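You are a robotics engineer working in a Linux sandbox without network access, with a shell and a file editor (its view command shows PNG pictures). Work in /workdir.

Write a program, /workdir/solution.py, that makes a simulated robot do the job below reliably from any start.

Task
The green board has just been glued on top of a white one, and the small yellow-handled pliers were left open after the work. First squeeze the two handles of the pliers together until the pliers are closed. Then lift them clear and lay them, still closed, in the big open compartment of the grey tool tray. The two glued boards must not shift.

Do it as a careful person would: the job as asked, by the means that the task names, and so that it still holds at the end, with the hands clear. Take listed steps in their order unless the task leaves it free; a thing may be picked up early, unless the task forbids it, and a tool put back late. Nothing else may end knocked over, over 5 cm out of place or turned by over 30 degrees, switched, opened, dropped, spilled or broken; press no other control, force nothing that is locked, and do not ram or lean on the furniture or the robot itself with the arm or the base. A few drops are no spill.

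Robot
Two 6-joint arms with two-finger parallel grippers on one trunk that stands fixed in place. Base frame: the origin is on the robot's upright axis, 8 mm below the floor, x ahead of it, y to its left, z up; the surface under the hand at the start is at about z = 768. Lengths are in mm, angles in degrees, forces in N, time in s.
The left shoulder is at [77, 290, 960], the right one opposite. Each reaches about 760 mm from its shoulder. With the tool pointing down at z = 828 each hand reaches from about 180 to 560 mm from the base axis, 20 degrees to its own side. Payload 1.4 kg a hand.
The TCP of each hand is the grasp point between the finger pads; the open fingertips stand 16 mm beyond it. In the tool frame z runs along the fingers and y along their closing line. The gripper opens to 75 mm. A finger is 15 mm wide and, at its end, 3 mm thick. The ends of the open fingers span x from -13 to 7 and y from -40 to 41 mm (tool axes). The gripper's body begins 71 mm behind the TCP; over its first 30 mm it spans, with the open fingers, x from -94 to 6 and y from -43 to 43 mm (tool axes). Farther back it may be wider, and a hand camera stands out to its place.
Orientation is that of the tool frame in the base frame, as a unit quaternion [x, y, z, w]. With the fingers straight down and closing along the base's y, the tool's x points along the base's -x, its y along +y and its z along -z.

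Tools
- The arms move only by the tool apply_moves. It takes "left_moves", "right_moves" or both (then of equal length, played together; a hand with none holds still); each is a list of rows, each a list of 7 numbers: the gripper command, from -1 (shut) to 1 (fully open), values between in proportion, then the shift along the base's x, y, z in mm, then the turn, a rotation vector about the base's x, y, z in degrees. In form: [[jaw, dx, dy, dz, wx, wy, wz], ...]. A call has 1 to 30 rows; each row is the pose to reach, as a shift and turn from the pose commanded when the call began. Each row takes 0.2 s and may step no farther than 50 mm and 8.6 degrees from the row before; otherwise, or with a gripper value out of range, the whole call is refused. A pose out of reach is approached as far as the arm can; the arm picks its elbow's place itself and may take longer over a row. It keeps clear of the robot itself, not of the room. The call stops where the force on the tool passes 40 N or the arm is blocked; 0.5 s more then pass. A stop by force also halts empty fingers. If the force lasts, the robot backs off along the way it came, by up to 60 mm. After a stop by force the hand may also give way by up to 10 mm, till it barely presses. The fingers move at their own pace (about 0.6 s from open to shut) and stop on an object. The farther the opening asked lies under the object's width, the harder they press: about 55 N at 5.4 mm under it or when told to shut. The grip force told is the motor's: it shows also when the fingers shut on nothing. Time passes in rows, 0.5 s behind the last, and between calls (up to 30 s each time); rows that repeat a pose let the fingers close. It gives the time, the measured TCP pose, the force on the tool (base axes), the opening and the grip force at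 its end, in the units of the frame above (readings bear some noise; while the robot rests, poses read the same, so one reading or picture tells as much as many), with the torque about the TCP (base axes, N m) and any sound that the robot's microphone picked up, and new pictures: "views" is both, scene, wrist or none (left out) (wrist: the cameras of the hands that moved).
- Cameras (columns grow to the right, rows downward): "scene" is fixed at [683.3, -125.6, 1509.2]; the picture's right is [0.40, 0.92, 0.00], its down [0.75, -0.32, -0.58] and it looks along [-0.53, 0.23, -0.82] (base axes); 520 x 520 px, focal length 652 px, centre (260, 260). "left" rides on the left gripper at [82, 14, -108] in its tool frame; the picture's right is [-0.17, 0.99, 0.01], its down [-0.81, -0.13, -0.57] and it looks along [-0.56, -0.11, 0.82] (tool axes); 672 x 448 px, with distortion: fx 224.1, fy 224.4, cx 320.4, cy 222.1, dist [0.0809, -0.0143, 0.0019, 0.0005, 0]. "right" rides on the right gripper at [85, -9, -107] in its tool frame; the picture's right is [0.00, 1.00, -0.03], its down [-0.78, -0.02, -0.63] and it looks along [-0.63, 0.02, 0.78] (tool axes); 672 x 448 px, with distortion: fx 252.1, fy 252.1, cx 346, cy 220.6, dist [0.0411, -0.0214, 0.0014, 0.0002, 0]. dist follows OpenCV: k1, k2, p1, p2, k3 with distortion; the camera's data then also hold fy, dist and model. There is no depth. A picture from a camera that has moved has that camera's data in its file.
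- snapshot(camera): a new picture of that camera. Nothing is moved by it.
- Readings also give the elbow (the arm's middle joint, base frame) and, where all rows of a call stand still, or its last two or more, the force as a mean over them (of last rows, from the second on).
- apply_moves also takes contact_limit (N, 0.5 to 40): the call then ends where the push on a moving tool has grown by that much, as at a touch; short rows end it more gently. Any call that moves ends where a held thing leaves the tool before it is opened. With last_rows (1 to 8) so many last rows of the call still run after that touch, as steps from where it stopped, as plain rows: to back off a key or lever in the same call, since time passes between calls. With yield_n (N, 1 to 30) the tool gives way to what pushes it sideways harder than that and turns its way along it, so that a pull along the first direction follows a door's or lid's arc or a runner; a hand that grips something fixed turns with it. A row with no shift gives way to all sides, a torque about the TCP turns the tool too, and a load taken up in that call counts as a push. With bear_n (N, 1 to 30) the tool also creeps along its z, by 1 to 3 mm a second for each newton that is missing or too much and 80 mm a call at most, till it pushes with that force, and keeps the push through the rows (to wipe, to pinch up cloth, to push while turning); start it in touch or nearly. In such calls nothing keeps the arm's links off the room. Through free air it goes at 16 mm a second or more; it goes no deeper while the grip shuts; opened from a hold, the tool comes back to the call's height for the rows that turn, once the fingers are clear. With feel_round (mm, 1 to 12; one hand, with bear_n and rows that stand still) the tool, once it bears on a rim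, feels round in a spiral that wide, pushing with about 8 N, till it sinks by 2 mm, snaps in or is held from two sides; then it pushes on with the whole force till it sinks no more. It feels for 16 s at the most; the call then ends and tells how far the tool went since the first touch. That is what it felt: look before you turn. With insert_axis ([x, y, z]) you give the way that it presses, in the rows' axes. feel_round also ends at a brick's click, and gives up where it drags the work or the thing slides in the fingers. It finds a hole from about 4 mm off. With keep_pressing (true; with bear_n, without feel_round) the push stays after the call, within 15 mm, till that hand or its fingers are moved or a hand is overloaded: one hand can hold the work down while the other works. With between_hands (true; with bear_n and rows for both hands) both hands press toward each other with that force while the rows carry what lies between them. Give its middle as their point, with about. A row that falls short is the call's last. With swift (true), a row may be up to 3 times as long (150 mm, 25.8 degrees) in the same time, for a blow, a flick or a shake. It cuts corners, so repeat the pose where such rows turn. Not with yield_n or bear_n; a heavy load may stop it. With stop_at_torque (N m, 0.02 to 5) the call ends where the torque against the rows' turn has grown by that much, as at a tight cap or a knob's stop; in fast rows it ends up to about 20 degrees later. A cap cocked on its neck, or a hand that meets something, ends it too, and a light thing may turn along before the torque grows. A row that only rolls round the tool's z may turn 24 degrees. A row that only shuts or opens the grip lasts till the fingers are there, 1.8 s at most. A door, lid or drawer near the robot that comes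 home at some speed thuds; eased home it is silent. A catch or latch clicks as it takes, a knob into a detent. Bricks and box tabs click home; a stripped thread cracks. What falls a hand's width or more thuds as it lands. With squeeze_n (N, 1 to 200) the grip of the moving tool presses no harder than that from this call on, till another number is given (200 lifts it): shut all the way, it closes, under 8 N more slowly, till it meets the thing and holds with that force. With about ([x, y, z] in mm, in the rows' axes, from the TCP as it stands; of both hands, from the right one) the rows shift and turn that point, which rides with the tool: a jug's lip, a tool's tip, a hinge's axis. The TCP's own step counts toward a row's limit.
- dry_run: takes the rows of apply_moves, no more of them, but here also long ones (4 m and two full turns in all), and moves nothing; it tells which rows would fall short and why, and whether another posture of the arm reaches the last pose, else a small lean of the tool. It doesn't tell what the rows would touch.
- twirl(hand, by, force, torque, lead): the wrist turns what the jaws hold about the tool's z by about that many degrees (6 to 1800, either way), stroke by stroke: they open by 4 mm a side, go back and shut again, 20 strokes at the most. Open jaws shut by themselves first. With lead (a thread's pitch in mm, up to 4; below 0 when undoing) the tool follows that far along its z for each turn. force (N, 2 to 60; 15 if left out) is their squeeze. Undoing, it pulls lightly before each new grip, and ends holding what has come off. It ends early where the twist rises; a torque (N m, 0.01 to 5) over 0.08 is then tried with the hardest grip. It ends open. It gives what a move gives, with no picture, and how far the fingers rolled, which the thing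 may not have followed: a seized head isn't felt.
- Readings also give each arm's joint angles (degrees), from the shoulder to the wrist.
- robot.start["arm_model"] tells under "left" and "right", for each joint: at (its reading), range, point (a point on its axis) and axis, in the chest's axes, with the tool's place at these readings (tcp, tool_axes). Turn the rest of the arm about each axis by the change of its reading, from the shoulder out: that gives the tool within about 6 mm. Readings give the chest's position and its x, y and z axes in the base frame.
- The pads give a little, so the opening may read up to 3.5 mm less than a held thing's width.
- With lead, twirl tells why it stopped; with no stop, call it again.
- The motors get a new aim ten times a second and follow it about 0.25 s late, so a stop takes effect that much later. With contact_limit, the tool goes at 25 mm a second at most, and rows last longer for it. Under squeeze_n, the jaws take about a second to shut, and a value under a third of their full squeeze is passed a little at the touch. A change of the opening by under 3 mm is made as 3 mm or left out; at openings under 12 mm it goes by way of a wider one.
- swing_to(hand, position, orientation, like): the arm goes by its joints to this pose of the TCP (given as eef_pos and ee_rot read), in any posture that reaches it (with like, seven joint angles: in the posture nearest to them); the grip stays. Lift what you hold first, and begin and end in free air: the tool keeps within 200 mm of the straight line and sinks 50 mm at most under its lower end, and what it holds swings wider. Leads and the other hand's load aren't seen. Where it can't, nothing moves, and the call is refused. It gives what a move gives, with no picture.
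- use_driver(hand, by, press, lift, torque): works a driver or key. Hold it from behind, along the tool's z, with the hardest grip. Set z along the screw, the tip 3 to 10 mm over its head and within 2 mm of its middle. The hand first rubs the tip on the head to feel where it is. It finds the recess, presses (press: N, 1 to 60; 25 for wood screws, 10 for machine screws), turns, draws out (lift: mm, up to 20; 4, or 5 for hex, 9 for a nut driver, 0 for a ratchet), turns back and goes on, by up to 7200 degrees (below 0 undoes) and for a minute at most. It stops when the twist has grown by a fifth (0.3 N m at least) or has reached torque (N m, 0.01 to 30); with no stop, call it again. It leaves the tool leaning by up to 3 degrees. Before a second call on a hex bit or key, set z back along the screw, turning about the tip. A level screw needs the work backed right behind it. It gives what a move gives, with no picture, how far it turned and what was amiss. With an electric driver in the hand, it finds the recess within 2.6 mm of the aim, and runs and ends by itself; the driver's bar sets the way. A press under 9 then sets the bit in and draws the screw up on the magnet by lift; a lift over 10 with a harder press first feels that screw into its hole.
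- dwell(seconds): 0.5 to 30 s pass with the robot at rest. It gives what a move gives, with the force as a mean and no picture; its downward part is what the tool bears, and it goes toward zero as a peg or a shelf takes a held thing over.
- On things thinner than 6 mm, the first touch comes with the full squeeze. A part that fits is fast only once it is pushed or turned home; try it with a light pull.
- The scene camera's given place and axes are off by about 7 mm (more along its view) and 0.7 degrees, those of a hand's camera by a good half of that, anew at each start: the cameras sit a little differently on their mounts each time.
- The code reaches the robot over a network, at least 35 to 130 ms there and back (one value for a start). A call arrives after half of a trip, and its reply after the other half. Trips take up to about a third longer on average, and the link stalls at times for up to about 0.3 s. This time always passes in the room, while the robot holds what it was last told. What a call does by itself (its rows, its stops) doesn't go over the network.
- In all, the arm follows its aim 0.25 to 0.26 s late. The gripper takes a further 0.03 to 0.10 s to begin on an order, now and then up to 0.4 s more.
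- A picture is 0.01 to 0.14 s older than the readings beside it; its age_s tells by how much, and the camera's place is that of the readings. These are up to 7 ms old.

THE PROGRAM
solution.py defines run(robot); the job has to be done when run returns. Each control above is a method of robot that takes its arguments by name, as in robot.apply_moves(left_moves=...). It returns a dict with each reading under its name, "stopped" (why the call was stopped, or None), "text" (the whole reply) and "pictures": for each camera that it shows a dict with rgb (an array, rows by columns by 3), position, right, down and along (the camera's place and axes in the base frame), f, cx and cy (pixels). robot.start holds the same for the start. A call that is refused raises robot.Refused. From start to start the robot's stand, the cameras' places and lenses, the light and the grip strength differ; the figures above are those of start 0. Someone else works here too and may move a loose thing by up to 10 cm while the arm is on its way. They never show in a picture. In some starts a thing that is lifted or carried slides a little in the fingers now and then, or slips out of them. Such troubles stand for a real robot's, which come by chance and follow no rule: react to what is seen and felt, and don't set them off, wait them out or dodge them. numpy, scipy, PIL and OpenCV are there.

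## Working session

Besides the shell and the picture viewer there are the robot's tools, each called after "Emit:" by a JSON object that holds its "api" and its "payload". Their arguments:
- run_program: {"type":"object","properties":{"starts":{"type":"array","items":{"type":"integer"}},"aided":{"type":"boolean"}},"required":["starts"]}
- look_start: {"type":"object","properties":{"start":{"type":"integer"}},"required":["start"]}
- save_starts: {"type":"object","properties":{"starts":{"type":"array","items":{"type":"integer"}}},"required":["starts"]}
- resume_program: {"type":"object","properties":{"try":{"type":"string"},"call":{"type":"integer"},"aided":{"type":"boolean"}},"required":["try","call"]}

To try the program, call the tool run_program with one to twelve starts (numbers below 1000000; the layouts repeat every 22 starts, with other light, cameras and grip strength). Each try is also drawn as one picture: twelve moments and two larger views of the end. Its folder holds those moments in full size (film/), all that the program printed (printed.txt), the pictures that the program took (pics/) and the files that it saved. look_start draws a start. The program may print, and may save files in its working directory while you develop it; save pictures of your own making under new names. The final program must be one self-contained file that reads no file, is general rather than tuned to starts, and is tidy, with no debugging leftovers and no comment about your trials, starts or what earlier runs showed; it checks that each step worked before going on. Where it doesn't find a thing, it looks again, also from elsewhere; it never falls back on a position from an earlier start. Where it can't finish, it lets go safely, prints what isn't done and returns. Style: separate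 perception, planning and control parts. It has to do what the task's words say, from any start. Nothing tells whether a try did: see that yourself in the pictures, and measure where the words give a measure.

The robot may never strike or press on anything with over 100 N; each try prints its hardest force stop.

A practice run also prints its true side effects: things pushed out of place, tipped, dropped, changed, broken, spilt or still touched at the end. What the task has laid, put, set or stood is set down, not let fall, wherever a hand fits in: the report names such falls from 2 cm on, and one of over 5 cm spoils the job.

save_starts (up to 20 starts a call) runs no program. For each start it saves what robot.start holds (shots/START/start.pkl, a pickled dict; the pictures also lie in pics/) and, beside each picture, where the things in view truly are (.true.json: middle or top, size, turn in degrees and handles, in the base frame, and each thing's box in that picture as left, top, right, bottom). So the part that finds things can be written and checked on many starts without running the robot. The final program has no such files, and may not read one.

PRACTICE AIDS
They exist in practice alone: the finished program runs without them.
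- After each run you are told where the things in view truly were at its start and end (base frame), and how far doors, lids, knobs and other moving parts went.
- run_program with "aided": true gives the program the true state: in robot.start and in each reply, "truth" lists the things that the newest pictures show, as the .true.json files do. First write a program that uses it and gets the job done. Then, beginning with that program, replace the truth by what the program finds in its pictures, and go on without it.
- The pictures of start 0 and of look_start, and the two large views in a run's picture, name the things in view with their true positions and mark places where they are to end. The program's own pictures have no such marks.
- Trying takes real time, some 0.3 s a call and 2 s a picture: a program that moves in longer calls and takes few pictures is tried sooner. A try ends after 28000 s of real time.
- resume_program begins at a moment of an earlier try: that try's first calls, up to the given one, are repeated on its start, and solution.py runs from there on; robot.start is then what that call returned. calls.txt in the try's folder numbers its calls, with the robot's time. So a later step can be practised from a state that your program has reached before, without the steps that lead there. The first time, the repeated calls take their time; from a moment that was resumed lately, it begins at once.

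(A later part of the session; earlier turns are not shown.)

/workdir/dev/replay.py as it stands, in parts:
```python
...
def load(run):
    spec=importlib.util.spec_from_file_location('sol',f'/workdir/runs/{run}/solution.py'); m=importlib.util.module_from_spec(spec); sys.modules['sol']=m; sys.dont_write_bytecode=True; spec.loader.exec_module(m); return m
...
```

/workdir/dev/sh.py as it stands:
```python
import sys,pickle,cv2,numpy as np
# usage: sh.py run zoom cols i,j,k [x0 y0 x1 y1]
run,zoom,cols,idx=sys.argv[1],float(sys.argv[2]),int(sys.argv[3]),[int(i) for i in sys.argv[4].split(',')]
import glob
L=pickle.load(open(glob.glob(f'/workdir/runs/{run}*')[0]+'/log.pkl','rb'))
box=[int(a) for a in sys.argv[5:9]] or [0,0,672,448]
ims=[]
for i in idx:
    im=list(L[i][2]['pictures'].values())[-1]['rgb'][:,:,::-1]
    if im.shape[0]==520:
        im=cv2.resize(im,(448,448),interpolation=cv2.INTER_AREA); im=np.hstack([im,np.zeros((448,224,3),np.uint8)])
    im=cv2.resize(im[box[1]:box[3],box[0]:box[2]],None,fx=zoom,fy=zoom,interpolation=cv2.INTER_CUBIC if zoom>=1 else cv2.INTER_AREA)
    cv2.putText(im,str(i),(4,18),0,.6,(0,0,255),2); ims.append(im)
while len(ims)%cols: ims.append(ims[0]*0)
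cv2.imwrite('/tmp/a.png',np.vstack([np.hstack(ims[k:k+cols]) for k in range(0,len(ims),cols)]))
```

Emit:
{"api": "run_program", "payload": {"starts": [23,24,25,26,27,28], "aided": true}}

```text
start 23: the program ran to its end; ended at 175 s after 109 calls; force stops 0; side effects: none; picture: runs/021_start23/film.png
truly, at the start (base frame, mm): small pliers middle [388.0, -116.0, 794.0], turned -180.0 degrees; pliers handle middle [382.0, -106.0, 795.0], turned to 0.0 degrees (shut -16.0, open 3.0); grey tool tray top [315.0, 115.0, 769.0], turned -180.0 degrees; green printed cover middle [388.0, -116.0, 784.0], turned -180.0 degrees; white printed plaque middle [388.0, -116.0, 772.0], turned -180.0 degrees; grey tool tray middle [337.0, 83.0, 779.0], turned -180.0 degrees; blue screwdriver middle [372.0, 112.0, 778.0], turned -180.0 degrees; crochet hook middle [446.0, 200.0, 769.0], turned -180.0 degrees; white yarn skein middle [519.0, 51.0, 805.0], turned -11.0 degrees; white yarn length middle [529.0, 211.0, 774.0]; tweezer leg middle [587.0, 113.0, 771.0], turned to -0.0 degrees (shut 0.0, open 6.0); hex driver middle [608.0, 197.0, 772.0], turned -180.0 degrees
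truly, at the end (base frame, mm): small pliers middle [322.0, 102.0, 774.0], turned -105.0 degrees; pliers handle middle [314.0, 104.0, 775.0], turned to -16.0 degrees (shut -16.0, open 3.0); grey tool tray top [315.0, 115.0, 769.0], turned -180.0 degrees; green printed cover middle [388.0, -116.0, 784.0], turned -180.0 degrees; white printed plaque middle [388.0, -116.0, 772.0], turned -180.0 degrees; grey tool tray middle [337.0, 83.0, 779.0], turned -180.0 degrees; blue screwdriver middle [372.0, 112.0, 778.0], turned -180.0 degrees; crochet hook middle [446.0, 200.0, 769.0], turned -180.0 degrees; white yarn skein middle [519.0, 51.0, 805.0], turned -11.0 degrees; white yarn length middle [529.0, 211.0, 774.0]; tweezer leg middle [587.0, 113.0, 771.0], turned to -0.0 degrees (shut 0.0, open 6.0); black tweezers middle [589.0, 119.0, 773.0], turned -180.0 degrees; hex driver middle [608.0, 197.0, 772.0], turned -180.0 degrees
truly, parts that move: pliers handle turns from -16 (shut) to 3 (open) degrees: 0 at the start, -16 to 0 on the way, -16 at the end; tweezer leg turns from 0 (shut) to 6 (open) degrees: -0 at the start, -0 to -0 on the way, -0 at the end
Trying again: induced drop.
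Done: the pliers lie closed in the tray's big compartment.

start 24: the program ran to its end; ended at 189 s after 115 calls; force stops 0; side effects: pliers tipped; picture: runs/021_start24/film.png
truly, at the start (base frame, mm): small pliers middle [354.0, -228.0, 780.0], turned 174.0 degrees; pliers handle middle [349.0, -216.0, 781.0], turned to -0.0 degrees (shut -16.0, open 3.0); grey tool tray top [309.0, 2.0, 755.0], turned 179.0 degrees; green printed cover middle [354.0, -228.0, 770.0], turned 174.0 degrees; white printed plaque middle [354.0, -228.0, 758.0], turned 174.0 degrees; grey tool tray middle [331.0, -31.0, 765.0], turned 179.0 degrees; blue screwdriver middle [365.0, 1.0, 763.0], turned 174.0 degrees; white yarn skein middle [504.0, -77.0, 791.0], turned -17.0 degrees; crochet hook middle [448.0, 79.0, 755.0], turned 174.0 degrees; white yarn length middle [518.0, 82.0, 760.0]; yarn end middle [539.0, -140.0, 758.0]; tweezer leg middle [578.0, -23.0, 756.0], turned to -0.0 degrees (shut 0.0, open 6.0); hex driver middle [608.0, 58.0, 757.0], turned 174.0 degrees; white printed bracket middle [595.0, -415.0, 774.0], turned 174.0 degrees
truly, at the end (base frame, mm): small pliers middle [294.0, -3.0, 761.0], turned -75.0 degrees; pliers handle middle [302.0, -1.0, 760.0], turned to -16.0 degrees (shut -16.0, open 3.0); grey tool tray top [309.0, 2.0, 755.0], turned 179.0 degrees; green printed cover middle [354.0, -228.0, 770.0], turned 174.0 degrees; white printed plaque middle [354.0, -228.0, 758.0], turned 174.0 degrees; blue screwdriver middle [365.0, 1.0, 763.0], turned 174.0 degrees; grey tool tray middle [331.0, -31.0, 765.0], turned 179.0 degrees; crochet hook middle [448.0, 79.0, 755.0], turned 174.0 degrees; white yarn skein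 middle [504.0, -77.0, 791.0], turned -17.0 degrees; white yarn length middle [518.0, 82.0, 760.0]; tweezer leg middle [578.0, -23.0, 756.0], turned to -0.0 degrees (shut 0.0, open 6.0); hex driver middle [608.0, 58.0, 757.0], turned 174.0 degrees
truly, parts that move: pliers handle turns from -16 (shut) to 3 (open) degrees: -0 at the start, -16 to -0 on the way, -16 at the end; tweezer leg turns from 0 (shut) to 6 (open) degrees: -0 at the start, -0 to -0 on the way, -0 at the end
Trying again: induced drop.
Trying again: the right arm stopped: stopped in row 11 (right hand): the held thing left the tool; the commanded pose is now the measured one.
Done: the pliers lie closed in the tray's big compartment.

start 25: the program ran to its end; ended at 178 s after 108 calls; force stops 0; side effects: pliers tipped; picture: runs/021_start25/film.png
truly, at the start (base frame, mm): small pliers middle [417.0, -161.0, 792.0], turned 175.0 degrees; pliers handle middle [412.0, -150.0, 793.0], turned to -0.0 degrees (shut -16.0, open 3.0); grey tool tray top [365.0, 76.0, 767.0], turned 175.0 degrees; green printed cover middle [417.0, -161.0, 782.0], turned 175.0 degrees; white printed plaque middle [417.0, -161.0, 770.0], turned 175.0 degrees; grey tool tray middle [384.0, 41.0, 777.0], turned 175.0 degrees; blue screwdriver middle [422.0, 68.0, 775.0], turned 175.0 degrees; crochet hook middle [503.0, 148.0, 767.0], turned 175.0 degrees; white yarn skein middle [562.0, -7.0, 803.0], turned -16.0 degrees; white yarn length middle [572.0, 151.0, 771.0]; white printed bracket middle [662.0, -343.0, 786.0], turned 175.0 degrees; tweezer leg middle [636.0, 49.0, 768.0], turned to -0.0 degrees (shut 0.0, open 6.0)
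truly, at the end (base frame, mm): small pliers middle [363.0, 80.0, 773.0], turned 1.0 degrees; pliers handle middle [363.0, 88.0, 772.0], turned to -16.0 degrees (shut -16.0, open 3.0); grey tool tray top [365.0, 76.0, 767.0], turned 175.0 degrees; green printed cover middle [417.0, -161.0, 782.0], turned 175.0 degrees; white printed plaque middle [417.0, -161.0, 770.0], turned 175.0 degrees; grey tool tray middle [384.0, 41.0, 777.0], turned 175.0 degrees; blue screwdriver middle [422.0, 68.0, 775.0], turned 175.0 degrees; crochet hook middle [503.0, 148.0, 767.0], turned 175.0 degrees; white yarn skein middle [562.0, -7.0, 803.0], turned -16.0 degrees; white yarn length middle [572.0, 151.0, 771.0]; tweezer leg middle [636.0, 49.0, 768.0], turned to -0.0 degrees (shut 0.0, open 6.0); hex driver middle [664.0, 131.0, 769.0], turned 175.0 degrees
truly, parts that move: pliers handle turns from -16 (shut) to 3 (open) degrees: -0 at the start, -16 to -0 on the way, -16 at the end; tweezer leg turns from 0 (shut) to 6 (open) degrees: -0 at the start, -0 to -0 on the way, -0 at the end
Trying again: induced drop.
Trying again: the right arm stopped: stopped in row 11 (right hand): the held thing left the tool; the commanded pose is now the measured one.
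Done: the pliers lie closed in the tray's big compartment.

start 26: the program ran to its end; ended at 148 s after 86 calls; force stops 0; side effects: none; picture: runs/021_start26/film.png
truly, at the start (base frame, mm): small pliers middle [443.0, -86.0, 793.0], turned -176.0 degrees; pliers handle middle [436.0, -75.0, 794.0], turned to -0.0 degrees (shut -16.0, open 3.0); grey tool tray top [354.0, 136.0, 767.0], turned -176.0 degrees; green printed cover middle [443.0, -86.0, 783.0], turned -176.0 degrees; white printed plaque middle [443.0, -86.0, 771.0], turned -176.0 degrees; grey tool tray middle [378.0, 105.0, 778.0], turned -176.0 degrees; blue screwdriver middle [412.0, 141.0, 776.0], turned -176.0 degrees; crochet hook middle [481.0, 233.0, 768.0], turned -176.0 degrees; white yarn skein middle [563.0, 90.0, 804.0], turned -7.0 degrees; white yarn length middle [560.0, 262.0, 772.0]; tweezer leg middle [627.0, 156.0, 769.0], turned to -0.0 degrees (shut 0.0, open 6.0); hex driver middle [642.0, 241.0, 770.0], turned -176.0 degrees; white printed bracket middle [714.0, -227.0, 788.0], turned -176.0 degrees
truly, at the end (base frame, mm): small pliers middle [336.0, 141.0, 773.0], turned 78.0 degrees; pliers handle middle [345.0, 139.0, 774.0], turned to -16.0 degrees (shut -16.0, open 3.0); grey tool tray top [354.0, 136.0, 767.0], turned -176.0 degrees; green printed cover middle [443.0, -86.0, 783.0], turned -176.0 degrees; white printed plaque middle [443.0, -86.0, 771.0], turned -176.0 degrees; blue screwdriver middle [412.0, 141.0, 776.0], turned -176.0 degrees; grey tool tray middle [378.0, 105.0, 778.0], turned -176.0 degrees; crochet hook middle [481.0, 233.0, 768.0], turned -176.0 degrees; white yarn skein middle [563.0, 90.0, 804.0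], turned -7.0 degrees; white yarn length middle [560.0, 262.0, 772.0]; tweezer leg middle [627.0, 156.0, 769.0], turned to -0.0 degrees (shut 0.0, open 6.0); hex driver middle [642.0, 241.0, 770.0], turned -176.0 degrees
truly, parts that move: pliers handle turns from -16 (shut) to 3 (open) degrees: -0 at the start, -16 to -0 on the way, -16 at the end; tweezer leg turns from 0 (shut) to 6 (open) degrees: -0 at the start, -0 to -0 on the way, -0 at the end
Trying again: induced drop.
Done: the pliers lie closed in the tray's big compartment.

start 27: the program ran to its end; ended at 136 s after 78 calls; force stops 0; side effects: small pliers was let fall 3 cm into its place; picture: runs/021_start27/film.png
truly, at the start (base frame, mm): small pliers middle [355.0, -150.0, 790.0], turned -176.0 degrees; pliers handle middle [349.0, -141.0, 790.0], turned to -0.0 degrees (shut -16.0, open 3.0); grey tool tray top [270.0, 75.0, 764.0], turned -176.0 degrees; green printed cover middle [355.0, -150.0, 780.0], turned -176.0 degrees; white printed plaque middle [355.0, -150.0, 768.0], turned -176.0 degrees; grey tool tray middle [294.0, 45.0, 775.0], turned -176.0 degrees; blue screwdriver middle [326.0, 76.0, 773.0], turned -176.0 degrees; white yarn skein middle [477.0, 24.0, 801.0], turned -7.0 degrees; crochet hook middle [396.0, 168.0, 765.0], turned -176.0 degrees; yarn end middle [522.0, -32.0, 768.0]; white yarn length middle [480.0, 188.0, 769.0]; tweezer leg middle [541.0, 90.0, 766.0], turned to -0.0 degrees (shut 0.0, open 6.0); white printed bracket middle [625.0, -294.0, 783.0], turned -176.0 degrees; hex driver middle [557.0, 175.0, 768.0], turned -176.0 degrees
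truly, at the end (base frame, mm): small pliers middle [275.0, 61.0, 770.0], turned -101.0 degrees; pliers handle middle [267.0, 62.0, 770.0], turned to -16.0 degrees (shut -16.0, open 3.0); grey tool tray top [270.0, 75.0, 764.0], turned -176.0 degrees; green printed cover middle [355.0, -150.0, 780.0], turned -176.0 degrees; white printed plaque middle [355.0, -150.0, 768.0], turned -176.0 degrees; grey tool tray middle [294.0, 45.0, 775.0], turned -176.0 degrees; blue screwdriver middle [326.0, 76.0, 773.0], turned -176.0 degrees; crochet hook middle [396.0, 168.0, 765.0], turned -176.0 degrees; white yarn skein middle [477.0, 24.0, 801.0], turned -7.0 degrees; white yarn length middle [480.0, 188.0, 769.0]; yarn end middle [522.0, -32.0, 768.0]; tweezer leg middle [541.0, 90.0, 766.0], turned to -0.0 degrees (shut 0.0, open 6.0); hex driver middle [557.0, 175.0, 768.0], turned -176.0 degrees
truly, parts that move: pliers handle turns from -16 (shut) to 3 (open) degrees: -0 at the start, -16 to -0 on the way, -16 at the end; tweezer leg turns from 0 (shut) to 6 (open) degrees: -0 at the start, -0 to -0 on the way, -0 at the end
Trying again: induced drop.
Done: the pliers lie closed in the tray's big compartment.

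start 28: the program ran to its end; ended at 216 s after 133 calls; force stops 0; side effects: pliers tipped; picture: runs/021_start28/film.png
truly, at the start (base frame, mm): small pliers middle [425.0, -133.0, 798.0], turned -175.0 degrees; pliers handle middle [417.0, -122.0, 798.0], turned to -0.0 degrees (shut -16.0, open 3.0); grey tool tray top [333.0, 89.0, 772.0], turned -175.0 degrees; green printed cover middle [425.0, -133.0, 787.0], turned -175.0 degrees; white printed plaque middle [425.0, -133.0, 775.0], turned -175.0 degrees; grey tool tray middle [357.0, 60.0, 781.0], turned -175.0 degrees; blue screwdriver middle [388.0, 91.0, 780.0], turned -175.0 degrees; crochet hook middle [456.0, 186.0, 772.0], turned -175.0 degrees; white yarn skein middle [541.0, 45.0, 808.0], turned -6.0 degrees; white yarn length middle [530.0, 218.0, 776.0]; yarn end middle [588.0, -10.0, 775.0]; tweezer leg middle [604.0, 112.0, 774.0], turned to -0.0 degrees (shut 0.0, open 6.0); black tweezers middle [605.0, 118.0, 775.0], turned -175.0 degrees; hex driver middle [617.0, 198.0, 775.0], turned -175.0 degrees
truly, at the end (base frame, mm): small pliers middle [329.0, 81.0, 778.0], turned 1.0 degrees; pliers handle middle [329.0, 91.0, 777.0], turned to -16.0 degrees (shut -16.0, open 3.0); grey tool tray top [333.0, 89.0, 772.0], turned -175.0 degrees; green printed cover middle [425.0, -133.0, 787.0], turned -175.0 degrees; white printed plaque middle [425.0, -133.0, 775.0], turned -175.0 degrees; grey tool tray middle [357.0, 60.0, 781.0], turned -175.0 degrees; blue screwdriver middle [388.0, 91.0, 780.0], turned -175.0 degrees; crochet hook middle [456.0, 186.0, 772.0], turned -175.0 degrees; white yarn skein middle [541.0, 45.0, 808.0], turned -6.0 degrees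; white yarn length middle [530.0, 218.0, 776.0]; yarn end middle [588.0, -10.0, 775.0]; tweezer leg middle [604.0, 112.0, 774.0], turned to -0.0 degrees (shut 0.0, open 6.0); black tweezers middle [605.0, 118.0, 775.0], turned -175.0 degrees; hex driver middle [617.0, 198.0, 775.0], turned -175.0 degrees
truly, parts that move: pliers handle turns from -16 (shut) to 3 (open) degrees: -0 at the start, -16 to -0 on the way, -16 at the end; tweezer leg turns from 0 (shut) to 6 (open) degrees: -0 at the start, -0 to -0 on the way, -0 at the end
Trying again: the right arm stopped: stopped in row 11 (right hand): the held thing left the tool; the commanded pose is now the measured one.
Trying again: induced drop.
Trying again: the right arm stopped: stopped in row 10 (right hand): the held thing left the tool; the commanded pose is now the measured one.
Done: the pliers lie closed in the tray's big compartment.
```

```bash
cd /workdir/dev && cat > ev.py <<'E'
"""pliers' true pose at the events of runs"""
import sys,pickle,glob,re,numpy as np
for run in [g for a in sys.argv[1:] for g in sorted(glob.glob('/workdir/runs/'+a))]:
    L=pickle.load(open(run+'/log.pkl','rb')); print(run.split('/')[-1])
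    def tr(i):
        for t in L[min(i,len(L)-1)][2].get('truth') or []:
            if t['name']=='small pliers': return ' '.join(str(int(x)) for x in [*t['centre'],t['yaw'],t.get('tilt',0)])
    for l in open(run+'/out.txt'):
        m=re.match(r'\[(\d+) (\d+)s\] (.*)',l)
        if m and re.search('plan_grip|plan_pull|squeeze|lift |DROP|carry RAISED t|lay ',l):
            i=int(m[1]); print(' ',i,m[2]+'s',m[3].replace('array','').replace('the right arm stopped: stopped ','')[:52],'|',tr(i),'| o',L[i][2].get('right_opening'))
E
python3 ev.py '021_start2[4578]'
```

```text
021_start24
  8 14s plan_grip (36, 50.1, ([35.9, -0. , -3. ]), -180, 0) | 354 -228 780 174 0 | o 75.0
  29 45s squeeze ok | 353 -227 780 -179 0 | o 14.1
  31 48s lift ok | 351 -228 823 -179 1 | o 14.1
  33 57s DROP 17 | 345 -218 780 179 0 | o 0.0
  40 66s plan_grip (36, 38.4, ([36.3,  0. , -3. ]), 180, 0) | 345 -218 780 179 0 | o 75.0
  59 94s squeeze ok | 345 -217 780 180 1 | o 13.8
  61 98s lift ok | 342 -218 823 180 1 | o 13.8
  62 106s carry RAISED in row 11 (right hand): the held thing  | 307 -95 777 -44 175 | o 0.0
  69 116s plan_grip (29, 41.0, ([28.6,  0. , -2.9]), 180, 0) | 307 -95 777 -44 175 | o 74.7
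  90 146s squeeze ok | 307 -95 777 -47 175 | o 12.9
  92 150s lift ok | 305 -97 820 -47 174 | o 12.9
  107 175s lay ok | 294 -3 761 -75 179 | o 26.7
  114 186s plan_grip (44, 38.4, ([42.7, -0. , -4.8]), -180, 0) | 294 -3 761 -75 179 | o 74.7
021_start25
  8 14s plan_grip (36, 49.8, ([35.8,  0. , -3. ]), -180, 0) | 417 -161 792 175 0 | o 75.0
  27 43s squeeze ok | 415 -161 792 -178 0 | o 14.1
  29 47s lift ok | 413 -162 832 -178 1 | o 14.1
  31 55s DROP 18 | 405 -147 792 -173 0 | o 0.0
  38 64s plan_grip (36, 38.3, ([36.6,  0. , -3.1]), -180, 0) | 405 -147 792 -173 0 | o 74.7
  56 91s squeeze ok | 405 -148 792 -173 0 | o 14.1
  57 94s lift RAISED in row 11 (right hand): the held thing l | 417 -151 793 -71 179 | o 0.0
  64 104s plan_grip (44, 39.5, ([44.4,  0. , -3. ]), -180, 0) | 417 -151 793 -71 179 | o 75.0
  82 132s squeeze ok | 417 -151 793 -71 179 | o 14.7
  84 135s lift ok | 414 -153 830 -71 179 | o 14.7
  100 165s lay ok | 363 80 773 1 179 | o 28.8
  107 175s plan_grip (44, 37.9, ([42.2, -0. , -4.8]), 180, 0) | 363 80 773 1 179 | o 75.0
021_start27
  8 16s plan_grip (36, 48.1, ([34.2, -0. , -2.7]), -180, 0) | 355 -150 790 -176 0 | o 75.0
  25 44s squeeze ok | 354 -150 790 -169 0 | o 12.8
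  27 47s lift ok | 351 -151 833 -169 1 | o 12.8
  29 56s DROP 49 | 333 -113 790 -173 1 | o 0.0
  36 65s plan_grip (52, 29.4, ([50.7,  0. , -8. ]), -180, 0) | 333 -113 790 -173 1 | o 74.5
  58 97s squeeze ok | 333 -113 790 -174 1 | o 15.6
  60 101s lift ok | 333 -113 835 -174 1 | o 15.6
  70 124s lay ok | 275 61 770 -101 0 | o 29.8
  77 133s plan_grip (36, 35.7, ([32.1,  0. , -4.5]), -180, 0) | 275 61 770 -101 0 | o 75.0
021_start28
  8 15s plan_grip (36, 52.0, ([38.1,  0. , -3.3]), 180, 0) | 425 -133 798 -175 0 | o 74.9
  27 44s squeeze ok | 422 -133 798 -167 0 | o 14.7
  28 48s lift RAISED in row 11 (right hand): the held thing l | 425 -135 798 -175 0 | o 0.0
  35 57s plan_grip (36, 39.0, ([38.5,  0. , -3.3]), -180, 0) | 425 -135 798 -175 0 | o 74.9
  52 83s squeeze ok | 425 -135 798 -175 0 | o 14.7
  54 87s lift ok | 422 -137 837 -175 1 | o 14.7
  56 95s DROP 79 | 383 -67 798 -152 1 | o 0.0
  63 106s plan_grip (44, 40.0, ([45.1,  0. , -4.9]), 180, 0) | 383 -67 798 -152 1 | o 74.9
  80 132s squeeze ok | 383 -67 798 -150 1 | o 16.4
  81 134s lift RAISED in row 10 (right hand): the held thing l | 397 -63 798 -51 179 | o 0.0
  88 144s plan_grip (44, 39.7, ([45.3,  0. , -4.8]), -180, 0) | 397 -63 798 -51 179 | o 74.9
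  103 168s squeeze ok | 396 -63 798 -49 178 | o 16.1
  105 172s lift ok | 393 -65 836 -51 178 | o 16.1
  125 202s lay ok | 329 81 778 1 179 | o 30.1
  132 213s plan_grip (44, 39.5, ([45.8,  0. , -5.2]), 180, 0) | 329 81 778 1 179 | o 74.9
```

```bash
cd /workdir/dev && cat > slip.py <<'E'
import pickle,numpy as np
def run(robot):
    rn,rc,mode=open('/workdir/dev/resume.txt').read().split(); rc=int(rc)
    L=pickle.load(open('/workdir/runs/'+rn+'/log.pkl','rb'))
    def show(r):
        t=[t for t in r.get('truth') or [] if t['name']=='small pliers']
        print(r['right_opening'],r['right_grasp_force'],t and [*t[0]['centre'],t[0]['yaw'],t[0].get('tilt',0)],(r['stopped'] or '')[:20])
    show(robot.apply_moves(right_moves=[[-1,0,0,0,0,0,0]]*3,squeeze_n=float(mode)))
    for n,k,r0 in L[rc+1:rc+6]:
        r=getattr(robot,n)(**k)
        if r['stopped'] or r0['stopped']: break
    show(r); show(robot.dwell(seconds=1))
E
cp slip.py ../solution.py; echo 021_start25 56 12 > resume.txt
```

```text
(no output)
```

Emit:
{"api": "resume_program", "payload": {"try": "runs/021_start25", "call": 56, "aided": true}}

```text
start 25: the program ran to its end; ended at 97 s after 3 calls; force stops 0; side effects: pliers tipped; small pliers was let fall 2 cm into its place; picture: runs/022_start25/film.png
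truly, at the start (base frame, mm): small pliers middle [417.0, -161.0, 792.0], turned 175.0 degrees; pliers handle middle [412.0, -150.0, 793.0], turned to -0.0 degrees (shut -16.0, open 3.0); grey tool tray top [365.0, 76.0, 767.0], turned 175.0 degrees; green printed cover middle [417.0, -161.0, 782.0], turned 175.0 degrees; white printed plaque middle [417.0, -161.0, 770.0], turned 175.0 degrees; grey tool tray middle [384.0, 41.0, 777.0], turned 175.0 degrees; blue screwdriver middle [422.0, 68.0, 775.0], turned 175.0 degrees; crochet hook middle [503.0, 148.0, 767.0], turned 175.0 degrees; white yarn skein middle [562.0, -7.0, 803.0], turned -16.0 degrees; white yarn length middle [572.0, 151.0, 771.0]; white printed bracket middle [662.0, -343.0, 786.0], turned 175.0 degrees; tweezer leg middle [636.0, 49.0, 768.0], turned to -0.0 degrees (shut 0.0, open 6.0)
truly, at the end (base frame, mm): small pliers middle [421.0, -157.0, 793.0], turned -66.0 degrees; pliers handle middle [429.0, -153.0, 792.0], turned to -16.0 degrees (shut -16.0, open 3.0); grey tool tray top [365.0, 76.0, 767.0], turned 175.0 degrees; green printed cover middle [417.0, -161.0, 782.0], turned 175.0 degrees; white printed plaque middle [417.0, -161.0, 770.0], turned 175.0 degrees; grey tool tray middle [384.0, 41.0, 777.0], turned 175.0 degrees; blue screwdriver middle [422.0, 68.0, 775.0], turned 175.0 degrees; white yarn skein middle [562.0, -7.0, 803.0], turned -16.0 degrees; yarn end middle [599.0, -69.0, 770.0]; tweezer leg middle [636.0, 49.0, 768.0], turned to -0.0 degrees (shut 0.0, open 6.0); crochet hook middle [503.0, 148.0, 767.0], turned 175.0 degrees; white yarn length middle [572.0, 151.0, 771.0]; white printed bracket middle [662.0, -343.0, 786.0], turned 175.0 degrees;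 hex driver middle [664.0, 131.0, 769.0], turned 175.0 degrees
truly, parts that move: pliers handle turns from -16 (shut) to 3 (open) degrees: -0 at the start, -16 to -0 on the way, -16 at the end; tweezer leg turns from 0 (shut) to 6 (open) degrees: -0 at the start, -0 to -0 on the way, -0 at the end
14.7 14.1 [405.0, -147.0, 792.0, -173.0, 0] 
0.0 21.0 [421.0, -157.0, 793.0, -66.0, 179] stopped in row 11 (r
0.0 20.8 [421.0, -157.0, 793.0, -66.0, 179]
```

```bash
cd /workdir/dev && grep -n 'look True' ../runs/021_start25/out.txt | cut -d' ' -f1 | tr '\n' ' '; python3 sh.py 021_start25 3 2 55,81 260 20 420 250
```

```text
4:[6 5:[8 9:[11 11:[13 13:[15 16:[26 20:[29 28:[36 29:[38 33:[41 35:[43 37:[45 40:[55 47:[62 48:[64 52:[67 54:[69 56:[71 59:[81 63:[84 68:[86 78:[105 79:[107 
```

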